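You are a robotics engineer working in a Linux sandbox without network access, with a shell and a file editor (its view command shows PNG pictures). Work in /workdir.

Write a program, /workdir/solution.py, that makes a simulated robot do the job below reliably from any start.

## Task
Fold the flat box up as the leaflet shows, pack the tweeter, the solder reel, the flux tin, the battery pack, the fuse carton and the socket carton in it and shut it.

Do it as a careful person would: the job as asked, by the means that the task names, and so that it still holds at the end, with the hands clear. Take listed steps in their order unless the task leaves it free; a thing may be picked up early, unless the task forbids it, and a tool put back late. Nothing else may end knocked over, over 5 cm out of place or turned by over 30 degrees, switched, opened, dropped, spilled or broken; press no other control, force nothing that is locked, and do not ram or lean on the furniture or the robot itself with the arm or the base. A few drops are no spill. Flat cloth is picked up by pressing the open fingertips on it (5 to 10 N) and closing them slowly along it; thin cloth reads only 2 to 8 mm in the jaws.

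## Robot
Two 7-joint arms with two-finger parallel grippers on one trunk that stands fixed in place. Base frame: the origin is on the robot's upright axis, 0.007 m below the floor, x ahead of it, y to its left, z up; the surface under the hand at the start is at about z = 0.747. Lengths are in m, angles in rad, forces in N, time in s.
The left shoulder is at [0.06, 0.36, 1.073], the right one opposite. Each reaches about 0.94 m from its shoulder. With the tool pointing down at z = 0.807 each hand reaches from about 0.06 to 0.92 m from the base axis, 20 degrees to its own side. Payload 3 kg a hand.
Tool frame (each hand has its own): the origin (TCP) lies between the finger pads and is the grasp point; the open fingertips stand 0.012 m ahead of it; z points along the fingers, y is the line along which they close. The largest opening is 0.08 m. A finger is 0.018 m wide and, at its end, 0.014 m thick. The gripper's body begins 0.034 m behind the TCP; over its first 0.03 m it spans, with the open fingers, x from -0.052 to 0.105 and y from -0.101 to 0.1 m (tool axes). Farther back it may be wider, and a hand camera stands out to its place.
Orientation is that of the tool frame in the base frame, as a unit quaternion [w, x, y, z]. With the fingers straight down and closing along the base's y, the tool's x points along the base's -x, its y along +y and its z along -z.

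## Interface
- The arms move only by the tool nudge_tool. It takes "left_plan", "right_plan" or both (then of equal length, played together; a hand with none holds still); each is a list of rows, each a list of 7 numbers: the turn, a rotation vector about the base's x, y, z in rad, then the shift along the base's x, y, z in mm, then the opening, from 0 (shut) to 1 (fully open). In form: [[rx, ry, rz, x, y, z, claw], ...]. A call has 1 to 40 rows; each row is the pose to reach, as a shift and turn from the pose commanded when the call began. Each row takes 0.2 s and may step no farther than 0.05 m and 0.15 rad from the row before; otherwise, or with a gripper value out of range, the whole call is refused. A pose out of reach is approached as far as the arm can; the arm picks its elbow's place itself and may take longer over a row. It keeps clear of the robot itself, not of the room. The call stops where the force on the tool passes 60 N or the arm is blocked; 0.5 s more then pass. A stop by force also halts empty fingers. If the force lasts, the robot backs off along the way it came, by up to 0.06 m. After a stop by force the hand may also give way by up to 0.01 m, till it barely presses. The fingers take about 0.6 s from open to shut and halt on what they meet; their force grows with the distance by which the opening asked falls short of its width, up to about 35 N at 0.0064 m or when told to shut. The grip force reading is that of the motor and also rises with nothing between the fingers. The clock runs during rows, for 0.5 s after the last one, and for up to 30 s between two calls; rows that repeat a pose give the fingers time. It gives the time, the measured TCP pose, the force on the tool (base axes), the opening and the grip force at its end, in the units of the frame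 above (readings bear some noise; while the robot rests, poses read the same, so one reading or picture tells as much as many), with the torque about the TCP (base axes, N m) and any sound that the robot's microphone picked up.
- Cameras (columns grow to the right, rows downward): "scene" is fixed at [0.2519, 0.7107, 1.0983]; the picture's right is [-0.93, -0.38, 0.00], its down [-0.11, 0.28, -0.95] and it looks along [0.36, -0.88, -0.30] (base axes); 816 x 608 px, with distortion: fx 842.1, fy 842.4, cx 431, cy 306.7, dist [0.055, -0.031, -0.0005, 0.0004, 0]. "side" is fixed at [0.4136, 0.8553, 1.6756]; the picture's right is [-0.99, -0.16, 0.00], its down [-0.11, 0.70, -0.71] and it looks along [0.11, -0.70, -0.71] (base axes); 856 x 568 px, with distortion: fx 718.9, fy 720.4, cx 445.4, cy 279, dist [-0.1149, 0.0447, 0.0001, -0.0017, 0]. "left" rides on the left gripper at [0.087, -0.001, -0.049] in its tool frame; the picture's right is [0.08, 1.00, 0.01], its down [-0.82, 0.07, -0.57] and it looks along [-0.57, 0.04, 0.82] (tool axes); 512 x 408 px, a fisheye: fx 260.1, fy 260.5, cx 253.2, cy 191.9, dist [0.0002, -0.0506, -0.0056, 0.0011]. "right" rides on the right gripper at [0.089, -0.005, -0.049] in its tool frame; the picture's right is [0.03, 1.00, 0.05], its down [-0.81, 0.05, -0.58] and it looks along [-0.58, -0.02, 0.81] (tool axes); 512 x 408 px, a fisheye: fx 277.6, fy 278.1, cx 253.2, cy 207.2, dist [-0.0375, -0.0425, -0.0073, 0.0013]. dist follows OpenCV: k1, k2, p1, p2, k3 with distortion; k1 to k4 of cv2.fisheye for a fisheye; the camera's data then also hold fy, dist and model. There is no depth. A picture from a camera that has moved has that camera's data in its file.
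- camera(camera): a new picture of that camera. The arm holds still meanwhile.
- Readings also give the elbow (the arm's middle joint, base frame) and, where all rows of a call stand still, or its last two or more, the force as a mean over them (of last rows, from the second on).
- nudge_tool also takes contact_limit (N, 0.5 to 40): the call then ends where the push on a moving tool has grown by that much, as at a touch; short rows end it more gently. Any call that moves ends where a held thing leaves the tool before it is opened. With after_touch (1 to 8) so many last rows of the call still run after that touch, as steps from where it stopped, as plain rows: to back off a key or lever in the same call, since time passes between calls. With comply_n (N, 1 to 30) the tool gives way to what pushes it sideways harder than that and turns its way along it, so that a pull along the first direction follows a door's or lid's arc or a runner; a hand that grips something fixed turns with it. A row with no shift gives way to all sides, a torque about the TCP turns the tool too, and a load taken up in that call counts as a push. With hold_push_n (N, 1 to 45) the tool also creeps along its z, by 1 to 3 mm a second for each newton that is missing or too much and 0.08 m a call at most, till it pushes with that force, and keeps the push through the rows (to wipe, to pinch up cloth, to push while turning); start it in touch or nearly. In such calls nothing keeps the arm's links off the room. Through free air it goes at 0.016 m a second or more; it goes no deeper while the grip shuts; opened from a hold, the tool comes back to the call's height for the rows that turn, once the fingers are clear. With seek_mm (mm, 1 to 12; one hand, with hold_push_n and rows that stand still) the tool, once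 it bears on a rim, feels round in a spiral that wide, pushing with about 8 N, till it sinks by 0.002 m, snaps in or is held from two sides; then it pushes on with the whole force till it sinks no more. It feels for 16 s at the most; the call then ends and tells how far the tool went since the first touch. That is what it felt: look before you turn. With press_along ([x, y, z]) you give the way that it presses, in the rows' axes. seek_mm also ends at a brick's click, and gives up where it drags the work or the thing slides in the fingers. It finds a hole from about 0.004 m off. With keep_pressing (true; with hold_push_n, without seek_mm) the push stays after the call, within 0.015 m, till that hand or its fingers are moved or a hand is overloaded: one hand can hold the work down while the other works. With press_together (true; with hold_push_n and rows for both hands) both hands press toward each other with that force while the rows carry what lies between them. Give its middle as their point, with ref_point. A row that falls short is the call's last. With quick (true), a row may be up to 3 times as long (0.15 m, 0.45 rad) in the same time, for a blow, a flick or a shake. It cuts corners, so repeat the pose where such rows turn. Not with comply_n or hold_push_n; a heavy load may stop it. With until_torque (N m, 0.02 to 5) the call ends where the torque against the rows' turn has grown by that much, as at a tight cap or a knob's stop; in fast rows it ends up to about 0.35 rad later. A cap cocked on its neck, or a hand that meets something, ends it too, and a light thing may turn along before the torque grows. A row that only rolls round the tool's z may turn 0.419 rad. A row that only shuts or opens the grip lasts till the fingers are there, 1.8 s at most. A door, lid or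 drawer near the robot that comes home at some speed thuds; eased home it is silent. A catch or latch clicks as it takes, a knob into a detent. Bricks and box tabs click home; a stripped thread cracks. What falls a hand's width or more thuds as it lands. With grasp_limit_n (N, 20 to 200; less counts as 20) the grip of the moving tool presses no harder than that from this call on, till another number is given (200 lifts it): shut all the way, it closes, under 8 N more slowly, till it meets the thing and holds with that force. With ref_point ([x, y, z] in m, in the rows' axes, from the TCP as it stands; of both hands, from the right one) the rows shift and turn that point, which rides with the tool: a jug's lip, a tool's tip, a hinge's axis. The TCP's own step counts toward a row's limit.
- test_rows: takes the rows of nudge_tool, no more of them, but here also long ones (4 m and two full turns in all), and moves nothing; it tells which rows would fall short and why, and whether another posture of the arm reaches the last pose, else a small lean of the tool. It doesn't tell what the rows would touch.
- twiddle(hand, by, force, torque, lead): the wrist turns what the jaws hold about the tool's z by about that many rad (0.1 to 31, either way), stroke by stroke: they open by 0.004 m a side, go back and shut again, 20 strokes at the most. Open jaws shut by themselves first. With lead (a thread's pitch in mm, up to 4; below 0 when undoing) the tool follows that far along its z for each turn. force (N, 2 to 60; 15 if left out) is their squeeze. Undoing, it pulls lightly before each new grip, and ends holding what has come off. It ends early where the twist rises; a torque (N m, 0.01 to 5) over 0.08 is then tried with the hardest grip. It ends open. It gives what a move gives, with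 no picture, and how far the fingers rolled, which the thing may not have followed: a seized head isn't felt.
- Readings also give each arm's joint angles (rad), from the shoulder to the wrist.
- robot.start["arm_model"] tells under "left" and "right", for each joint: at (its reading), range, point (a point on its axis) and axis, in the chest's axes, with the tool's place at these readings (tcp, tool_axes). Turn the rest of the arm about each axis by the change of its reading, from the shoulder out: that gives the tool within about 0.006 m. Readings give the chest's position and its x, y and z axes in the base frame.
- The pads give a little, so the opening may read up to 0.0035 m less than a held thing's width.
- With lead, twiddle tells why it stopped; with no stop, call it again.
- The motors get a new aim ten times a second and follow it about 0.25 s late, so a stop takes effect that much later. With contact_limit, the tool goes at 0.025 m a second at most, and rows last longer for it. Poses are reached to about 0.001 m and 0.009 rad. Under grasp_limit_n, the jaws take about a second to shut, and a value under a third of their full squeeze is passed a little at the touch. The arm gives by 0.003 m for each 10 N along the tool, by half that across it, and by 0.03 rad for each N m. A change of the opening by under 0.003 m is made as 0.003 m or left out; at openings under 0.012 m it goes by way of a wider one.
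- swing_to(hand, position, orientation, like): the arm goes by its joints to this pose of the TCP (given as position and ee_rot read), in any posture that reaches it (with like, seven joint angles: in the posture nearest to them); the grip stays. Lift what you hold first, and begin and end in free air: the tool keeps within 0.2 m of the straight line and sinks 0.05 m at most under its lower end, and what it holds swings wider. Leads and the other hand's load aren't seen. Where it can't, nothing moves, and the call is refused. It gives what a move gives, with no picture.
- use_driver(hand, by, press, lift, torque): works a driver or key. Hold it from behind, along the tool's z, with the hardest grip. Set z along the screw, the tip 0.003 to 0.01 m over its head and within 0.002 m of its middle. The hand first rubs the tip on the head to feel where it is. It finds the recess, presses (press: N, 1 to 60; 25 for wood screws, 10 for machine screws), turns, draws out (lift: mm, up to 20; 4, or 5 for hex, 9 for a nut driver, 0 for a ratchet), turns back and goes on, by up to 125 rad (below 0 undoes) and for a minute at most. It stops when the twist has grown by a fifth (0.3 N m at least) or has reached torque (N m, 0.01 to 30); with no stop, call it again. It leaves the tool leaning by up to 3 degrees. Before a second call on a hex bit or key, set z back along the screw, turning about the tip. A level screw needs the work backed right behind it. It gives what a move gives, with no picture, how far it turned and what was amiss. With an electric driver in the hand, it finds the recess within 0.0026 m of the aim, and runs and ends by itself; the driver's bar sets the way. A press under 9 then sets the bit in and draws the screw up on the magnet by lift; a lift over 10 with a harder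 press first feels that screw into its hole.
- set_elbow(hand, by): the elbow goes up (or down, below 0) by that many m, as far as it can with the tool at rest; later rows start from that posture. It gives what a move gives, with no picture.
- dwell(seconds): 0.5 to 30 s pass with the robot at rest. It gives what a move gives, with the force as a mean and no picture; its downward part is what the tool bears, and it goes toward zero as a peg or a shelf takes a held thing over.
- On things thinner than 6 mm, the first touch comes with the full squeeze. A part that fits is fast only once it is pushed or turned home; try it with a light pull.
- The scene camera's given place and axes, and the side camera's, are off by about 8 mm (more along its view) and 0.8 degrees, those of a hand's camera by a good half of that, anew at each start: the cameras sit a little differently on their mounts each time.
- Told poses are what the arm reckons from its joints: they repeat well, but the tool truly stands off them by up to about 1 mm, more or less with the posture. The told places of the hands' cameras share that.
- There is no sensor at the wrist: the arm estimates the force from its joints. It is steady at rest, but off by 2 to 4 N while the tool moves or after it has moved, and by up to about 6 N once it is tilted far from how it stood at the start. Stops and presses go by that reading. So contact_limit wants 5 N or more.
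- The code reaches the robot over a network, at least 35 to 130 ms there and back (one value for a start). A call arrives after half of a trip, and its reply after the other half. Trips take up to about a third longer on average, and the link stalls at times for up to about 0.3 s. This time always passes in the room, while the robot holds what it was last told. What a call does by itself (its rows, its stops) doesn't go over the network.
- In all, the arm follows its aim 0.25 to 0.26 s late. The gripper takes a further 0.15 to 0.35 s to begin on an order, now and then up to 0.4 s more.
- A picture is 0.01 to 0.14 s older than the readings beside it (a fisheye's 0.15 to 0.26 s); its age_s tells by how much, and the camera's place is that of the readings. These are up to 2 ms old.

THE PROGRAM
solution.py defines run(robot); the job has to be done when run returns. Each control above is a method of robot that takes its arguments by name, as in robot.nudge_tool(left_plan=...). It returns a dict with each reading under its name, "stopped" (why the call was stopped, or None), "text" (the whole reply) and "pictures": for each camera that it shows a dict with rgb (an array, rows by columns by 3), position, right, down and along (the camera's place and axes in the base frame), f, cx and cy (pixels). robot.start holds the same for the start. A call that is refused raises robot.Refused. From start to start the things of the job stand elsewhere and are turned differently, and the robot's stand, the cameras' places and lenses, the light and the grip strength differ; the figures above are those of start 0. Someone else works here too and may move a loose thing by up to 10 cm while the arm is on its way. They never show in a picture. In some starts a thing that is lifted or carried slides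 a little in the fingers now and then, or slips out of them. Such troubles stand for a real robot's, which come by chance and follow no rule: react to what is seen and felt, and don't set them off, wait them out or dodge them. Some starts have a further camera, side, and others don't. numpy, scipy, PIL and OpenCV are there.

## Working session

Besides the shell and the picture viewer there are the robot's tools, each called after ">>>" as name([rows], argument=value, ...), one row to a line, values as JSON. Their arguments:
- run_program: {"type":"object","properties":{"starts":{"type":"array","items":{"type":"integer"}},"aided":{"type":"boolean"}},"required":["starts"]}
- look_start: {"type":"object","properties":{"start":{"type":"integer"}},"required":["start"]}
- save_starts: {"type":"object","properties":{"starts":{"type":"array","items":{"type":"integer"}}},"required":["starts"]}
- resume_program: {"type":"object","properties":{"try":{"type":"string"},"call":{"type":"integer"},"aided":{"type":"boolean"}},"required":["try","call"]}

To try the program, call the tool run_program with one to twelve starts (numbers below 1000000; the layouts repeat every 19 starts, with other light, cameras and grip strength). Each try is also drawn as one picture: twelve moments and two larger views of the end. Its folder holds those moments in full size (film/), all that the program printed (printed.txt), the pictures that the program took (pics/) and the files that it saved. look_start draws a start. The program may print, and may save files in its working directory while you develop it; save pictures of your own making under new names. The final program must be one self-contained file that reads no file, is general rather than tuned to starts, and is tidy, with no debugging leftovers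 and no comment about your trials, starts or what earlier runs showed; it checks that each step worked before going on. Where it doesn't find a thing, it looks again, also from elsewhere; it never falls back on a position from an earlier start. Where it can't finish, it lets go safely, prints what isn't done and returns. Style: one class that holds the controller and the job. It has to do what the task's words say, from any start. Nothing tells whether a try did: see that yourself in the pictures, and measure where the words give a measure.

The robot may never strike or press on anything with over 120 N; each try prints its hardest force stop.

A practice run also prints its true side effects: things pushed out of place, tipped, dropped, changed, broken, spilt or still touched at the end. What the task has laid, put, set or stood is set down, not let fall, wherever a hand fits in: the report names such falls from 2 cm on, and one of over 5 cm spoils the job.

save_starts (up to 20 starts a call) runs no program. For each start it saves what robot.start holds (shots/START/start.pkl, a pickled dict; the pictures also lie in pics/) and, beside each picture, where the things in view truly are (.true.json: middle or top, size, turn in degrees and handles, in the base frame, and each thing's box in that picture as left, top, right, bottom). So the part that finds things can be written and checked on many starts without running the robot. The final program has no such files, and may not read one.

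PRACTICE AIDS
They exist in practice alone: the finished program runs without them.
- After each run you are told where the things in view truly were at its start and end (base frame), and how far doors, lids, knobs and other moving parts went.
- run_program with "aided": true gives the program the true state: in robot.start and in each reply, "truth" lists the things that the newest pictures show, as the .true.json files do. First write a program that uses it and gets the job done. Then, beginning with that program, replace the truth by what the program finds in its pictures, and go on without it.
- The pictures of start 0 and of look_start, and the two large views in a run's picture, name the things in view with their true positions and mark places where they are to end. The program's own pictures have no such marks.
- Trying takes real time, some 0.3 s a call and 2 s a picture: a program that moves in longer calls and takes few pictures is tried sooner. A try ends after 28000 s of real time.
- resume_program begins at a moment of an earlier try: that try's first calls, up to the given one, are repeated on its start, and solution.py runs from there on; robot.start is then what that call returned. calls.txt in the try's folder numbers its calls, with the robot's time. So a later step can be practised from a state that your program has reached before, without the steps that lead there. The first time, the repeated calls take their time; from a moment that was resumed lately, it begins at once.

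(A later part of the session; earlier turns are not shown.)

```bash
cd /workdir; cat dev/lib.py; cat dev/steps.py
```

```text
import numpy as np, json, os, time
from scipy.spatial.transform import Rotation as Rot
np.set_printoptions(precision=1,suppress=True,linewidth=200)
def q2R(q): return Rot.from_quat([q[1],q[2],q[3],q[0]]).as_matrix()
def rot(axis,deg):
    a={'x':[1,0,0],'y':[0,1,0],'z':[0,0,1]}[axis] if isinstance(axis,str) else axis
    a=np.array(a,float); return Rot.from_rotvec(a/np.linalg.norm(a)*np.radians(deg)).as_matrix()
def ori(cam,lx=0,ly=0):
    """camera heading cam (deg, box frame); hand leans toward +x by lx and +y by ly (deg)"""
    return rot('y',lx)@rot('x',-ly)@rot('z',cam)@np.diag([1.,-1,-1])
sind=lambda a:np.sin(np.radians(a)); cosd=lambda a:np.cos(np.radians(a))
H=('left','right')
TIP=12.
SHORT={'left side':'LS','right side':'RS','left front ear':'LFE','right front ear':'RFE','left back ear':'LBE','right back ear':'RBE','front wall':'FW','wall top':'WT','inner wall':'IW','back wall':'BW','lid':'LID','left lid wing':'LW','right lid wing':'RW','lid flap':'FLAP'}
SPH=np.array([(0,0,-135,47),(0,0,-190,52),(0,0,-250,52),(0,60,-122,30)]+[(0,y,z,r) for y in(-75,-50,-25,0,25,50,75) for z,r in((-85,31),(-58,26))]+[(94,0,-59,20),(60,0,-80,14),(-25,0,-58,27),(-25,0,-85,27)],float)
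def gap(a,b):
    A,B=[p+SPH[:,:3]@R.T for p,R,g in(a,b)]
    return (np.linalg.norm(A[:,None]-B[None],axis=2)-SPH[:,3,None]-SPH[None,:,3]).min(),np.linalg.norm(a[0]-a[1][:,2]*210-b[0]+b[1][:,2]*210)
class Dev:
    def __init__(s,robot,box=None):
        s.r=robot; s.last=robot.start
        if 'left_position' not in s.last: s.last=robot.dwell(seconds=.5)
        s.p={};s.R={};s.g={};s.seen={}
        for h in H: s.sync(h); s.g[h]=s.last[h+'_finger_gap']*1000
        if box is None:
            b=s.truth()['flat box']; box=[*b['centre'][:2],b['foot_top_z'][0],b['yaw']]
        s.setbox(box)
        s.F,s.B=('left','right') if s.Rb[1,1]<0 else ('right','left')
    def setbox(s,box):
        s.o=np.array(box[:3])*1000; s.Rb=rot('z',box[3]); s.yaw=box[3]
    def sync(s,h):
        s.p[h]=np.array(s.last[h+'_position'])*1000; s.R[h]=q2R(s.last[h+'_ee_rot'])
    def truth(s): return {t['name']:t for t in s.last.get('truth',[])}
    def tip(s,h,meas=True):
        p,R=(np.array(s.last[h+'_position'])*1000,q2R(s.last[h+'_ee_rot'])) if meas else (s.p[h],s.R[h])
        return (p+R[:,2]*TIP-s.o)@s.Rb
    def lori(s,h): return s.Rb.T@s.R[h]
    def force(s,h): return np.array(s.last[h+'_contact_force'])@s.Rb
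    def rows(s,h,way,step,turn):
        p,R,g=s.tip(h,False),s.lori(h),s.g[h]; out=[]
        for w in way:
            if not isinstance(w,tuple): w=(w,)
            p2,R2,g2=(list(w)+[None,None])[:3]
            p2=p if p2 is None else np.array(p2,float); R2=R if R2 is None else R2; g2=g if g2 is None else g2
            rv=Rot.from_matrix(R2@R.T).as_rotvec()
            n=max(1,int(np.ceil(np.linalg.norm(p2-p)/step-1e-6)),int(np.ceil(np.linalg.norm(rv)/turn)))
            if p2[2]<35: n=max(n,int((p[2]-p2[2])/10))
            out.append((p,R,g,p2,rv,g2,n)); p,R,g=p2,R2,g2
        return out
    def go(s,F=None,B=None,step=40,turn=.14,**kw):
        segs={h:s.rows(h,w,step,turn) for h,w in((s.F,F),(s.B,B)) if w is not None}
        same=len({len(v) for v in segs.values()})==1
        path={}
        for h,sg in segs.items():
            path[h]=[]
            for i,(p,R,g,p2,rv,g2,n) in enumerate(sg):
                if same: n=max(v[i][-1] for v in segs.values())
                for k in range(1,n+1):
                    Rk=s.Rb@Rot.from_rotvec(rv*k/n).as_matrix()@R
                    path[h].append((s.o+s.Rb@(p+(p2-p)*k/n)-Rk[:,2]*TIP,Rk,g+(g2-g)*k/n))
        n=max(map(len,path.values()))
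        for h in path: path[h]+=[path[h][-1]]*(n-len(path[h]))
        g=[gap(*[path[h][i] if h in path else (s.p[h],s.R[h],s.g[h]) for h in H]) for i in range(n)]
        gm=np.min(g,0)
        if gm[0]<20 or gm[1]<185: print('   ~ clearance',gm)
        if gm[0]<3: raise RuntimeError('hands would touch')
        for i in range(0,n,40):
            a={h+'_plan':[[*map(float,Rot.from_matrix(R@s.R[h].T).as_rotvec()),*map(float,p-s.p[h]),float(np.clip(g/80,0,1))] for p,R,g in path[h][i:i+40]] for h in path}
            q0=[s.last[h+'_joint angles'] for h in H]
            s.last=s.r.nudge_tool(**a,**kw)
            open('joints.txt','a').write(json.dumps([s.last['clock'],q0,[s.last[h+'_joint angles'] for h in H],a],default=lambda x:x.tolist())+'\n')
            if s.last['right_elbow'][1]<-.39: print('   ~ elbow',s.last['right_elbow'])
            for h in path: s.p[h],s.R[h],s.g[h]=path[h][i:i+40][-1]
            extra=[l for l in s.last['text'].split('\n') if not l.startswith(('left_','right_','chest','clock','left joints','right joints','stops so far'))]
            if extra: print('   !',extra)
            for h in path:
                if h+' hand out of reach' in s.last['text']: s.sync(h)
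            if s.last['stopped']:
                for h in path: s.sync(h)
                if not kw.get('contact_limit') and 'left the tool' not in s.last['text']: s.show('STOP'); raise RuntimeError('stopped')
                break
        return s.last['stopped']
    def angles(s): return {SHORT[n[9:]]:t['now'] for n,t in s.truth().items() if 'now' in t and n[9:] in SHORT}
    def show(s,tag='',hands='FB'):
        b=s.truth().get('flat box')
        t=f"{tag} t={s.last['clock']:.0f} "
        for k in hands:
            h=getattr(s,k); t+=f"{k}{s.tip(h)} e{s.tip(h)-s.tip(h,False)} f{s.force(h)} g{s.last[h+'_finger_gap']*1000:.1f} "
        if b: t+=f"box{(np.array(b['centre'])*1000-s.o)@s.Rb} y{b['yaw']:.0f} t{b['tilt']} "
        print(' '.join((t+' '.join(f'{k}={v:.0f}' for k,v in sorted(s.angles().items()) if abs(v-s.seen.get(k,0))>1.5 and not s.seen.update({k:v}))).split()))
    def pic(s,*cams):
        for c in cams: r=s.r.camera(camera=getattr(s,c,c))
        return r
    def rebox(s):
        b=s.truth()['flat box']; s.setbox([*b['centre'][:2],s.o[2]/1000,b['yaw']])
    def probe(s,F=None,B=None):
        a={}
        for h,w in((s.F,F),(s.B,B)):
            if w is None: continue
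            a[h+'_plan']=[[*map(float,Rot.from_matrix(s.Rb@R@s.R[h].T).as_rotvec()),*map(float,s.o+s.Rb@(np.array(p,float)-R[:,2]*TIP)-s.p[h]),g/80] for p,R,g in w]
        return s.r.test_rows(**a)['text']
    def wait(s,t): s.last=s.r.dwell(seconds=t)
from lib import *
def pair(d,Y,hinge,length,tag):
    """both side walls or both wings"""
    E=hinge+length
    def W(s,x,z,a=0,ly=0,yaw=0):
        R=rot('z',-s*yaw)@ori(-90*s,-a*s,ly); return (np.array([s*x,Y,z])-R@np.array([0,53.5,0.]),R,80)
    def both(way,**kw): d.go(F=[W(1,*w) for w in way],B=[W(-1,*w) for w in way],**kw)
    both([(E+8,60),(E+8,10)]); both([(E+8,-.5)],step=4)
    X=E-4.5
    both([(X,-.5),(X,4)],step=4); 
    for k in range(2):
        both([(X+1,4,0,0,10),(X+1,4,0,12,10),(X,4,0,12,0),(X+1,4,0,12,-10),(X+1,4,0,-12,-10),(X,4,0,-12,0),(X+1,4,0,-12,10),(X+1,4,0,0,10),(X,4)]); 
    def arc(*rows,**kw):
        f=lambda s,t,n,a:W(s,hinge+length*cosd(t)-n*.41,max(2,length*sind(t)-9)+(.09*n if s>0 else -.12*n),a)
        d.go(F=[f(1,*r) for r in rows],B=[f(-1,*r) for r in rows],**kw); d.show(f'arc{rows[-1][0]}')
    arc((0,11,15),(14,32,15),step=2)
    arc((25,25,12),step=2); arc((35,18,8),step=2); arc((45,14,4),(60,11,0),step=2)
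    z=length*.58
    both([(hinge+8,z),(hinge-z-3,z,-6)],step=4); d.show('in')
    if tag=='wings':
        both([(hinge-z-6,z-8,-6)],step=2); d.show('in')
    d.wait(5)
    both([(hinge+20,z)],step=8); both([(hinge+20,70)]); d.show(tag,'')
def pin(d,x,y,lean=0,z=3):
    R=ori(90,0,lean)
    d.go(B=[([x,y,70],R,80),[x,y,z+9]]); d.go(B=[[x,y,z-9]],step=4)
def ear(d,k,s,e,top=132):
    """k hand, s side, e=-1 front +1 back"""
    R=ori(90*e,0,10*e)
    def P(f,z=24,off=0):
        dv=np.array([-s*sind(f),e*cosd(f)]); n=np.array([s*cosd(f),e*sind(f)])
        c=np.array([s*102,e*78.4])+42*dv+n*(off+1.5+3+11*abs(cosd(f))+6*abs(sind(f)))
        return ([*c,z],R,0)
    go=lambda w,**kw:d.go(**{k:w},**kw)
    go([P(0,70,8),P(0,24,8)])
    go([P(f) for f in np.linspace(0,top,10)],step=12); 
    d.wait(4)
    go([P(f) for f in(110,90,70)]+[P(70,70)],step=20); d.show('  ->','')
def front(d):
    def W(y,z,ly=0,lx=0,yaw=0,g=80):
        R=rot('z',-yaw)@ori(0,lx,ly); return (np.array([0,y,z])+R@np.array([0,13.5+g/2,0.]),R,g)
    go=lambda way,**kw:d.go(F=[W(*w) for w in way],**kw)
    go([(-185,70),(-185,10)]); go([(-185,-.5),(-172,-.5),(-172,3)],step=4); d.show('pre','F')
    Y=-171.5
    for k in range(2):
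        go([(Y-1,3,0,0,10),(Y-1,3,0,12,10),(Y,3,0,12,0),(Y-1,3,0,12,-10),(Y-1,3,0,-12,-10),(Y,3,0,-12,0),(Y-1,3,0,-12,10),(Y-1,3,0,0,10),(Y,3)]); 
        Y+=1
    go([(-81.5-93*cosd(u)+3,93*sind(u)-10) for u in(20,30,40,50,60,70)]+[(-94,85),(-79,88)],step=8); d.show('up','F')
    for w in((-62,85),(-52,75),(-51,66,-4),(-46,57,-8),(-42,50,-10),(-36,48,-10)):
        go([w],step=6); d.show(f'over','F')
    d.go(B=[d.tip(d.B)+[0,10,15],[0,200,80]],step=15)
    for y,z,ly in((-49.5,36,-5),(-49,22,0),(-55,16,0),(-63.5,12,0),(-70,10,0),(-75,10,0)):
        go([(y+13.5,z,ly,0,0,y+84.5)],step=4); d.show('pinch','F')
def move_item(d,k,name,xy,zb=0):
    t=d.r.start and d.truth()[name]; h=getattr(d,k); go=lambda w,**kw:d.go(**{k:w},**kw)
    p=(np.array(t['centre'])*1000-d.o)@d.Rb; q=(np.array([*xy,0])*1000-d.o)@d.Rb
    a=(t['yaw']-d.yaw+90)%180-90
    go([([p[0],p[1],100],ori(a),60),[p[0],p[1],40]]); go([[p[0],p[1],3]],step=10); go([(None,None,0)],grasp_limit_n=20)
    go([[p[0],p[1],80],[q[0],q[1],80],[q[0],q[1],20]]); go([[q[0],q[1],3]],step=6); go([(None,None,60)],grasp_limit_n=200); go([[q[0],q[1],120]])
def flap(d,top=166):
    def W(y,z,ly=0,lx=0,yaw=0,g=80):
        R=rot('z',yaw)@ori(0,lx,ly); return (np.array([0,y,z])-R@np.array([0,13.5+g/2,0.]),R,g)
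    go=lambda way,**kw:d.go(B=[W(*w) for w in way],**kw)
    go([(328,80),(328,10)])
    d.go(F=[([0,150,90],ori(-90,0,-12),80),[0,150,14]],step=25); d.go(F=[[0,150,-9]],step=4)
    Y=312
    go([(328,-.5),(Y,-.5),(Y,2)],step=4); d.show('pre')
    go([(Y+1,2,0,0,10),(Y+1,2,0,12,10),(Y,2,0,12,0),(Y+1,2,0,12,-10),(Y+1,2,0,-12,-10),(Y,2,0,-12,0),(Y+1,2,0,-12,10),(Y+1,2,0,0,10),(Y,2)]); d.show('cycle')
    for t in(20,45,90):
        go([(279.6+39.4*cosd(u)-7,max(2,39.4*sind(u)-6)) for u in(t*.7,t)],step=3); d.show(f'arc{t}')
    A=lambda u,r=31:(279.6+r*cosd(u)+1.5*sind(u),1.5+r*sind(u)-1.5*cosd(u))
    go([A(u) for u in(110,125,140,150)],step=4); d.show('150')
    d.go(F=[[0,148,20],[0,120,90],[0,-40,90]],step=15)
    go([A(top)],step=3); d.show('top','B'); d.wait(5)
    go([A(u) for u in(150,130,110,90,70)]+[(300,80)],step=8); d.show('flap','')
def pinwall(d,x=35):
    d.go(F=[([x,-78,90],ori(-90,0,-14),80),[x,-78,60]],step=20); d.go(F=[[x,-78,41]],step=4); d.show('pinwall','F')
def back(d):
    def W(y,z,ly=0,lx=0,yaw=0,g=80):
        R=rot('z',yaw)@ori(0,lx,ly); return (np.array([0,y,z])-R@np.array([0,13.5+g/2,0.]),R,g)
    go=lambda way,**kw:d.go(B=[W(*w) for w in way],**kw)
    go([(290,80),(290,10)]); Y=275.5
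    go([(290,-.5),(Y,-.5),(Y,3)],step=4); d.show('pre','B')
    for k in range(2): go([(Y+1,3,0,0,10),(Y+1,3,0,12,10),(Y,3,0,12,0),(Y+1,3,0,12,-10),(Y+1,3,0,-12,-10),(Y,3,0,-12,0),(Y+1,3,0,-12,10),(Y+1,3,0,0,10),(Y,3)])
    d.show('cycle','B')
    for t in(30,60,96):
        go([(81.5+197*cosd(u)-3,197*sind(u)-12) for u in(t-20,t-10,t)],step=12); d.show(f'arc{t}','B')
    d.wait(4)
    go([(81.5+197*cosd(u)-3,197*sind(u)-12) for u in(85,75,65,55,45,40)],step=12); d.show('back','')
def pack(d,k,name,xy,rnd):
    t=d.items[name]; go=lambda w,**kw:d.go(**{k:w},**kw)
    p=(np.array(t['centre'])*1000-d.o)@d.Rb; q=xy
    a=0 if rnd else (t['yaw']-d.yaw+90)%180-90
    go([([p[0],p[1],200],ori(a),60),[p[0],p[1],40]]); go([[p[0],p[1],6]],step=10); go([(None,None,0)],grasp_limit_n=20)
    w=d.last[getattr(d,k)+'_finger_gap']*1000
    go([[p[0],p[1],200],([q[0],q[1]-20,200],ori(0)),[q[0],q[1]-20,90],[q[0],q[1],50]]); go([[q[0],q[1],9]],step=6); d.show(name,k); go([(None,None,w+7)],grasp_limit_n=200); go([[q[0],q[1],50],[q[0],q[1]-20,90],[q[0],q[1]-20,200]])
def back2(d):
    def W(y,z,ly=0,lx=0,yaw=0,g=80):
        R=rot('z',yaw)@ori(0,lx,ly); return (np.array([-30,y,z])-R@np.array([0,13.5+g/2,0.]),R,g)
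    go=lambda way,**kw:d.go(B=[W(*w) for w in way],**kw)
    def V(y,z,ly=0,lx=-6,yaw=0):
        R=rot('z',yaw)@ori(0,lx,ly); return (np.array([-112,y,z])-R@np.array([0,53.5,0.]),R,80)
    def C(b,l,r,ly=0): u=b+l; return V(81.5+45*cosd(b)+r*cosd(u)+1.5*sind(u),1.5+45*sind(b)+r*sind(u)-1.5*cosd(u),ly)
    g2=lambda way,**kw:d.go(B=[V(y,z,0,lx,17+yaw) for y,z,lx,yaw in way],**kw); Y=263
    g2([(280,80,0,0),(280,10,0,0)]); g2([(280,-1,0,0),(Y,-1,0,0),(Y,2,0,0)],step=4); d.show('pre','B')
    for k in range(2): g2([(Y+1,2,0,10),(Y+1,2,12,10),(Y,2,12,0),(Y+1,2,12,-10),(Y+1,2,-12,-10),(Y,2,-12,0),(Y+1,2,-12,10),(Y+1,2,0,10),(Y,2,0,0)]); d.show('cycle','B'); Y-=1
    for t in(30,60,85):
        d.go(B=[V(81.5+185*cosd(u)-4,187*sind(u)-10,0,-6*min(1,u/40),17*max(0,1-u/60)) for u in(t-20,t-10,t)],step=12); d.show(f'{t}','B')
    d.go(B=[C(68,32,122),C(76,34,115,5),C(84,36,115,10)],step=12); d.show('120','B')
    d.go(B=[C(90,41,115,10)],step=8); d.show('131','B'); print({t['name']:t['now'] for t in d.pic('scene')['truth'] if 'now' in t})
    d.go(B=[C(76,34,118,5),C(60,28,128),C(45,15,140),V(200,260)],step=20); d.show('rest','')
    R=lambda u,r:(81.5+r*cosd(u)-107,3+r*sind(u))
    go([(10,255),R(80,212)]+[R(u,r) for u,r in((65,208),(50,200),(35,192),(20,190),(8,190),(2,190))],step=20); go([(164.5,1)],step=4); d.show('flat','B')
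    d.wait(4); go([R(15,190),R(35,190)],step=20); d.show('flat rel','')
def wings(d):
    Y=214;hinge=92;length=38;E=130
    def W(s,x,z,a=0,ly=0,yaw=0):
        R=rot('z',-s*yaw)@ori(-90*s,-a*s,ly); return (np.array([s*x,Y,z])-R@np.array([0,53.5,0.]),R,80)
    def both(way,**kw): d.go(F=[W(1,*w) for w in way],B=[W(-1,*w) for w in way],**kw)
    d.go(F=[([195,0,120],ori(-90),80)],B=[([-195,250,150],ori(90),80)]); d.rebox()
    Z=d.truth()['flat box left lid wing']['centre'][2]*1000-d.o[2]; print('wing z',Z)
    both([(E+8,100),(E+8,Z-8)])
    both([(E-4,Z-8)],step=4); d.show('sq')
    def arc(*rows,**kw):
        f=lambda s,t,n,a:W(s,hinge+length*cosd(t)-n*.41,Z+length*sind(t)-9+(.09*n if s>0 else -.12*n),a)
        d.go(F=[f(1,*r) for r in rows],B=[f(-1,*r) for r in rows],**kw); d.show(f'arc{rows[-1][0]}','F')
    arc((0,11,15),(14,32,15),step=2)
    arc((25,25,12),step=2); arc((35,18,8),step=2); arc((45,14,4),(60,11,0),step=2)
    z=length*.58
    both([(hinge+8,Z+z),(hinge-7,Z+z)],step=4); d.show('in')
    d.wait(2)
    both([(hinge+10,Z+z+4),(hinge+30,Z+z+4)],step=6); both([(hinge+30,120)]); d.show('wings','')
def squeeze(d,Y,hinge,L,Z=None,over=True):
    E=hinge+L
    def W(s,x,z,a=0,ly=0,yaw=0):
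        R=rot('z',-s*yaw)@ori(-90*s,-a*s,ly); return (np.array([s*x,Y,z])-R@np.array([0,53.5,0.]),R,80)
    def two(way,**kw): d.go(F=[W(1,*f) for f,b in way],B=[W(-1,*b) for f,b in way],**kw)
    both=lambda way,**kw:two([(w,w) for w in way],**kw)
    X=E-4.5
    both([(E+8,100),(E+8,10)]); both([(E+8,-.5),(X,-.5),(X,4)],step=4)
    both([(X+1,4,0,0,10),(X+1,4,0,12,10),(X,4,0,12,0),(X+1,4,0,12,-10),(X+1,4,0,-12,-10),(X,4,0,-12,0),(X+1,4,0,-12,10),(X+1,4,0,0,10),(X,4)]*(3 if over else 1))
    d.show('sq')
    A=lambda t,n,a:(hinge+L*cosd(t)+1.5*sind(t)-n*.47+16*sind(a),max(2,L*sind(t)-15),a)
    both([A(0,11,12)])
    for w in((23,31,12),(35,26,10),(45,20,6),(60,14,0),(75,10,0)):
        both([A(*w)],step=2); d.show(f'a{w[0]}','F')
    z=L*.58
    both([(hinge-z-3,z,-6) if over else (hinge-7,z)],step=4); d.show('in')
    d.wait(4 if over else 1)
    both([(hinge+10,z+4),(hinge+30,z+4)],step=6); both([(hinge+30,120)]); d.show('done','')
def flap2(d):
    def W(y,z,ly=0,lx=0,yaw=0,g=80):
        R=rot('z',yaw)@ori(0,lx,ly); return (np.array([0,y,z])-R@np.array([0,13.5+g/2,0.]),R,g)
    go=lambda way,**kw:d.go(B=[W(*w) for w in way],**kw)
    d.go(F=[[176,60,120]]); go([(328,120)])
    d.go(F=[([0,150,120],ori(-90,0,-12),80),[0,150,24]],step=25); d.go(F=[[0,150,-9]],step=5); d.rebox()
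    Y=312
    go([(328,10)]); go([(328,-1),(Y,-1),(Y,2)],step=4); d.show('pre')
    go([(Y+1,2,0,0,10),(Y+1,2,0,12,10),(Y,2,0,12,0),(Y+1,2,0,12,-10),(Y+1,2,0,-12,-10),(Y,2,0,-12,0),(Y+1,2,0,-12,10),(Y+1,2,0,0,10),(Y,2)]); d.show('cycle')
    go([(279.6+39.4*cosd(u)-7,max(2,39.4*sind(u)-6)) for u in(14,20,31,45,63,90)],step=3); d.show('90','B'); d.wait(2)
    go([(285,33),(315,33),(315,80)],step=8); d.go(F=[[0,148,20],[0,130,90]],step=15); d.show('flap','')

def raise2(d):
    W=lambda y,z:(np.array([0,y+53.5,z]),ori(0),80)
    d.go(B=[W(310,80),W(310,12)]); pinwall(d,0)
    d.go(B=[W(81.5+196*cosd(u),198*sind(u)-12) for u in(8,15,25,35,50,65,80)],step=10); d.show('up','B')
    d.go(B=[W(81.5+200*cosd(u),198*sind(u)-12) for u in(65,50,35,25)]+[W(270,200)],step=20); d.show('raised','')
    d.go(F=[[0,-78,200]])
def side(d,s,Y,hinge,L,top):
    k,o=('F','B') if s>0 else ('B','F'); E=hinge+L
    def W(s,x,z,a=0,ly=0,yaw=0,dy=0):
        R=rot('z',-s*yaw)@ori(-90*s,-a*s,ly); return (np.array([s*x,Y-s*dy,z])-R@np.array([0,53.5,0.]),R,80)
    go=lambda way,**kw:d.go(**{k:[W(s,*w) for w in way]},**kw)
    P=lambda z:W(-s,36,z,2,10*s,0,20)
    d.go(**{k:[W(s,E+8,100),W(s,E+8,50)],o:[P(100),P(30)]}); d.go(**{o:[P(-9)]},step=5); d.rebox()
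    X=E-7
    go([(E+8,10)]); go([(E+8,-1),(X,-1),(X,2)],step=4); d.show('pre')
    for i in range(1): go([(X+1,2,0,0,10),(X+1,2,0,12,10),(X,2,0,12,0),(X+1,2,0,12,-10),(X+1,2,0,-12,-10),(X,2,0,-12,0),(X+1,2,0,-12,10),(X+1,2,0,0,10),(X,2)]); d.show('cyc',k)
    go([(hinge+L*cosd(u)-7,max(2,L*sind(u)-6)) for u in(14,20)],step=3); d.show('20',k)
    go([(hinge+L*cosd(u)-7,L*sind(u)-h) for u,h in((31,6),(45,7),(63,10),(90,12))],step=3); d.show('90'); d.wait(1)
    go([(hinge+10,L-8),(hinge+35,L-8),(hinge+35,100)],step=8); d.go(**{o:[P(30),W(-s,E,100)]},step=15); d.show('done','')
def lidpt(b,l,s,n):
    u=b+l; return np.array([81.5+45*cosd(b)+s*cosd(u)-n*sind(u),1.5+45*sind(b)+s*sind(u)+n*cosd(u)])
def wingpose(s,x,b,l,S=122,n=20,lean=25,yaw=20):
    R=rot('z',-s*yaw)@ori(-90*s,lean*s); return (np.array([s*x,*lidpt(b,l,S,n)])-R@np.array([9,53.5,0.]),R,80)
def lidangles(d):
    t={}
    for c in('scene',): t.update({x['name']:x for x in d.r.camera(camera=c)['truth']})
    l=t['flat box lid']; c=(np.array(l['centre'])*1000-d.o)@d.Rb
    b=min(np.arange(0,100,.5),key=lambda b:np.linalg.norm(lidpt(b,l['now'],76.5,0)-c[1:]))
    print('   lid',b,l['now'],{SHORT[n[9:]]:x['now'] for n,x in t.items() if 'now' in x}); return b,l['now']
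def close1(d):
    W=lambda y,z:(np.array([0,y+53.5,z]),ori(0),80)
    d.go(B=[W(310,200),W(310,70)]); pinwall(d,0)
    d.go(B=[W(81.5+194*cosd(u),196*sind(u)-12) for u in(28,35,50,65,80)],step=10); d.show('up','B')
    d.go(B=[W(*lidpt(b,l,s,-1.5)) for b,l,s in((66,28,135),(74,34,128),(80,38,125))],step=10); d.show('118','B'); d.wait(2)
    d.go(B=[W(*lidpt(b,l,s,-1.5)) for b,l,s in((66,28,135),(50,20,140),(35,10,145))]+[W(240,260)],step=20); d.show('raised','')
    d.go(F=[[0,-78,120]])
def close2(d):
    d.go(F=[wingpose(1,150,50,30)],B=[([-170,240,260],ori(90),80),wingpose(-1,150,50,30)]); d.rebox()
    b,l=lidangles(d)
    both=lambda way,**kw:d.go(F=[wingpose(1,*w) for w in way],B=[wingpose(-1,*w) for w in way],**kw)
    both([(125,b,l)]); both([(85,b,l)],step=4); d.show('grip')
    for w in((50,40),(60,60),(70,75),(78,80),(83,83)):
        both([(85,*w)],step=8); d.show(f'{w}')
    d.pic('side')
    both([(125,83,83)],step=6); d.wait(4); d.show('rel',''); lidangles(d)
def flap3(d,top=164):
    def W(y,z,ly=0,lx=0,yaw=0,g=80):
        R=rot('z',yaw)@ori(0,lx,ly); return (np.array([0,y,z])-R@np.array([0,13.5+g/2,0.]),R,g)
    go=lambda way,**kw:d.go(B=[W(*w) for w in way],**kw)
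    d.go(F=[[176,60,120]]); go([(328,120)])
    d.go(F=[([0,150,120],ori(-90,0,-12),80),[0,150,24]],step=25); d.go(F=[[0,150,-8]],step=5); d.rebox()
    Y=312
    go([(328,10)]); go([(328,-1),(Y,-1),(Y,2)],step=4)
    go([(Y+1,2,0,0,10),(Y+1,2,0,12,10),(Y,2,0,12,0),(Y+1,2,0,12,-10),(Y+1,2,0,-12,-10),(Y,2,0,-12,0),(Y+1,2,0,-12,10),(Y+1,2,0,0,10),(Y,2)]); d.show('cycle','B')
    go([(279.6+39.4*cosd(u)-7,max(2,39.4*sind(u)-6)) for u in(14,20,31,45,63,90)],step=3); d.show('90','B')
    A=lambda u,r=31:(279.6+r*cosd(u)+1.5*sind(u),1.5+r*sind(u)-1.5*cosd(u))
    go([A(u) for u in(110,125,140,150)],step=4)
    d.go(F=[[0,148,20],[0,130,90],[0,-40,90]],step=15)
    go([A(top)],step=3); d.show('top','B'); d.wait(4)
    go([A(u) for u in(150,130,110,90,70)]+[(300,80)],step=8); d.show('flap','')
def pack2(d,k,name,xy,yaw):
    t=d.items[name]; go=lambda w,**kw:d.go(**{k:w},**kw)
    p=(np.array(t['centre'])*1000-d.o)@d.Rb; q=xy
    a=yaw if yaw is not None else (t['yaw']-d.yaw+90)%180-90
    go([([p[0],p[1],140],ori(a),60),[p[0],p[1],40]]); go([[p[0],p[1],7]],step=10); go([(None,None,0)],grasp_limit_n=20)
    w=d.last[getattr(d,k)+'_finger_gap']*1000
    go([[p[0],p[1],140],([q[0],q[1],140],ori(yaw or 0)),[q[0],q[1],50]]); go([[q[0],q[1],10]],step=8); d.show(name,''); go([(None,None,w+7)],grasp_limit_n=200); go([[q[0],q[1],140]])
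def straddle(x,b,l,S=122,gam=15):
    """x: place of the outer pad's front corner; inner pad's front corner on the lid's back"""
    e=min(90,180-b-l); c=np.array([-cosd(gam),-sind(gam)*sind(e),-sind(gam)*cosd(e)])
    z=np.array([0,0,-1.]); z-=c*(c@z); z/=np.linalg.norm(z); R=np.column_stack([np.cross(-c,z),-c,z])
    inner=np.array([x+80*cosd(gam),*lidpt(b,l,S,-1.5)]); return (inner+40*c+9*R[:,0],R,80)
def close3(d):
    def E(u,h=12,r=198):
        p,R,g=straddle(-122,90,0); return (np.array([p[0],81.5+r*cosd(u)-2,199*sind(u)-h]),R,g)
    d.go(B=[E(0,-140,225),E(0,-40,225),E(0,-6,225)]); pinwall(d,-30)
    d.go(B=[E(0,-6,200)]+[E(u) for u in(8,15,25,35,50,65,80)],step=10); d.show('up','B')
    d.go(B=[straddle(-122,*w) for w in((62,28,138),(72,32,128),(80,38,122),(86,41,122))],step=10); d.show('127','B'); d.wait(2)
    d.go(B=[straddle(-122,*w) for w in((76,36),(68,32))],step=20); d.show('back','')
    d.go(F=[[-30,-78,70],([160,-100,120],ori(-100,15),80),wingpose(1,150,68,32)]); d.rebox(); lidangles(d)
    both=lambda way,**kw:d.go(F=[wingpose(1,*w) for w in way],B=[straddle(-w[0],*w[1:]) for w in way],**kw)
    both([(122,68,32)]); both([(85,68,32)],step=4); d.show('grip')
    for w in((72,48),(76,60),(80,72),(82,80),(85,82)):
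        both([(85,*w)],step=8); d.show(f'{w}')
    d.pic('side')
    both([(100,85,82)],step=6); d.go(F=[wingpose(1,150,80,70)],B=[straddle(-100,85,82,122,0)]); d.show('rel','B')
    d.go(B=[straddle(-100,90,90,122,0)],step=4); d.show('home','B');  d.go(B=[d.tip(d.B,False)-[0,0,4]],step=2); d.show('press','B'); d.wait(4)
    d.go(B=[d.tip(d.B,False)+[0,0,100]]); lidangles(d); d.wait(20); lidangles(d); d.pic('side')
```

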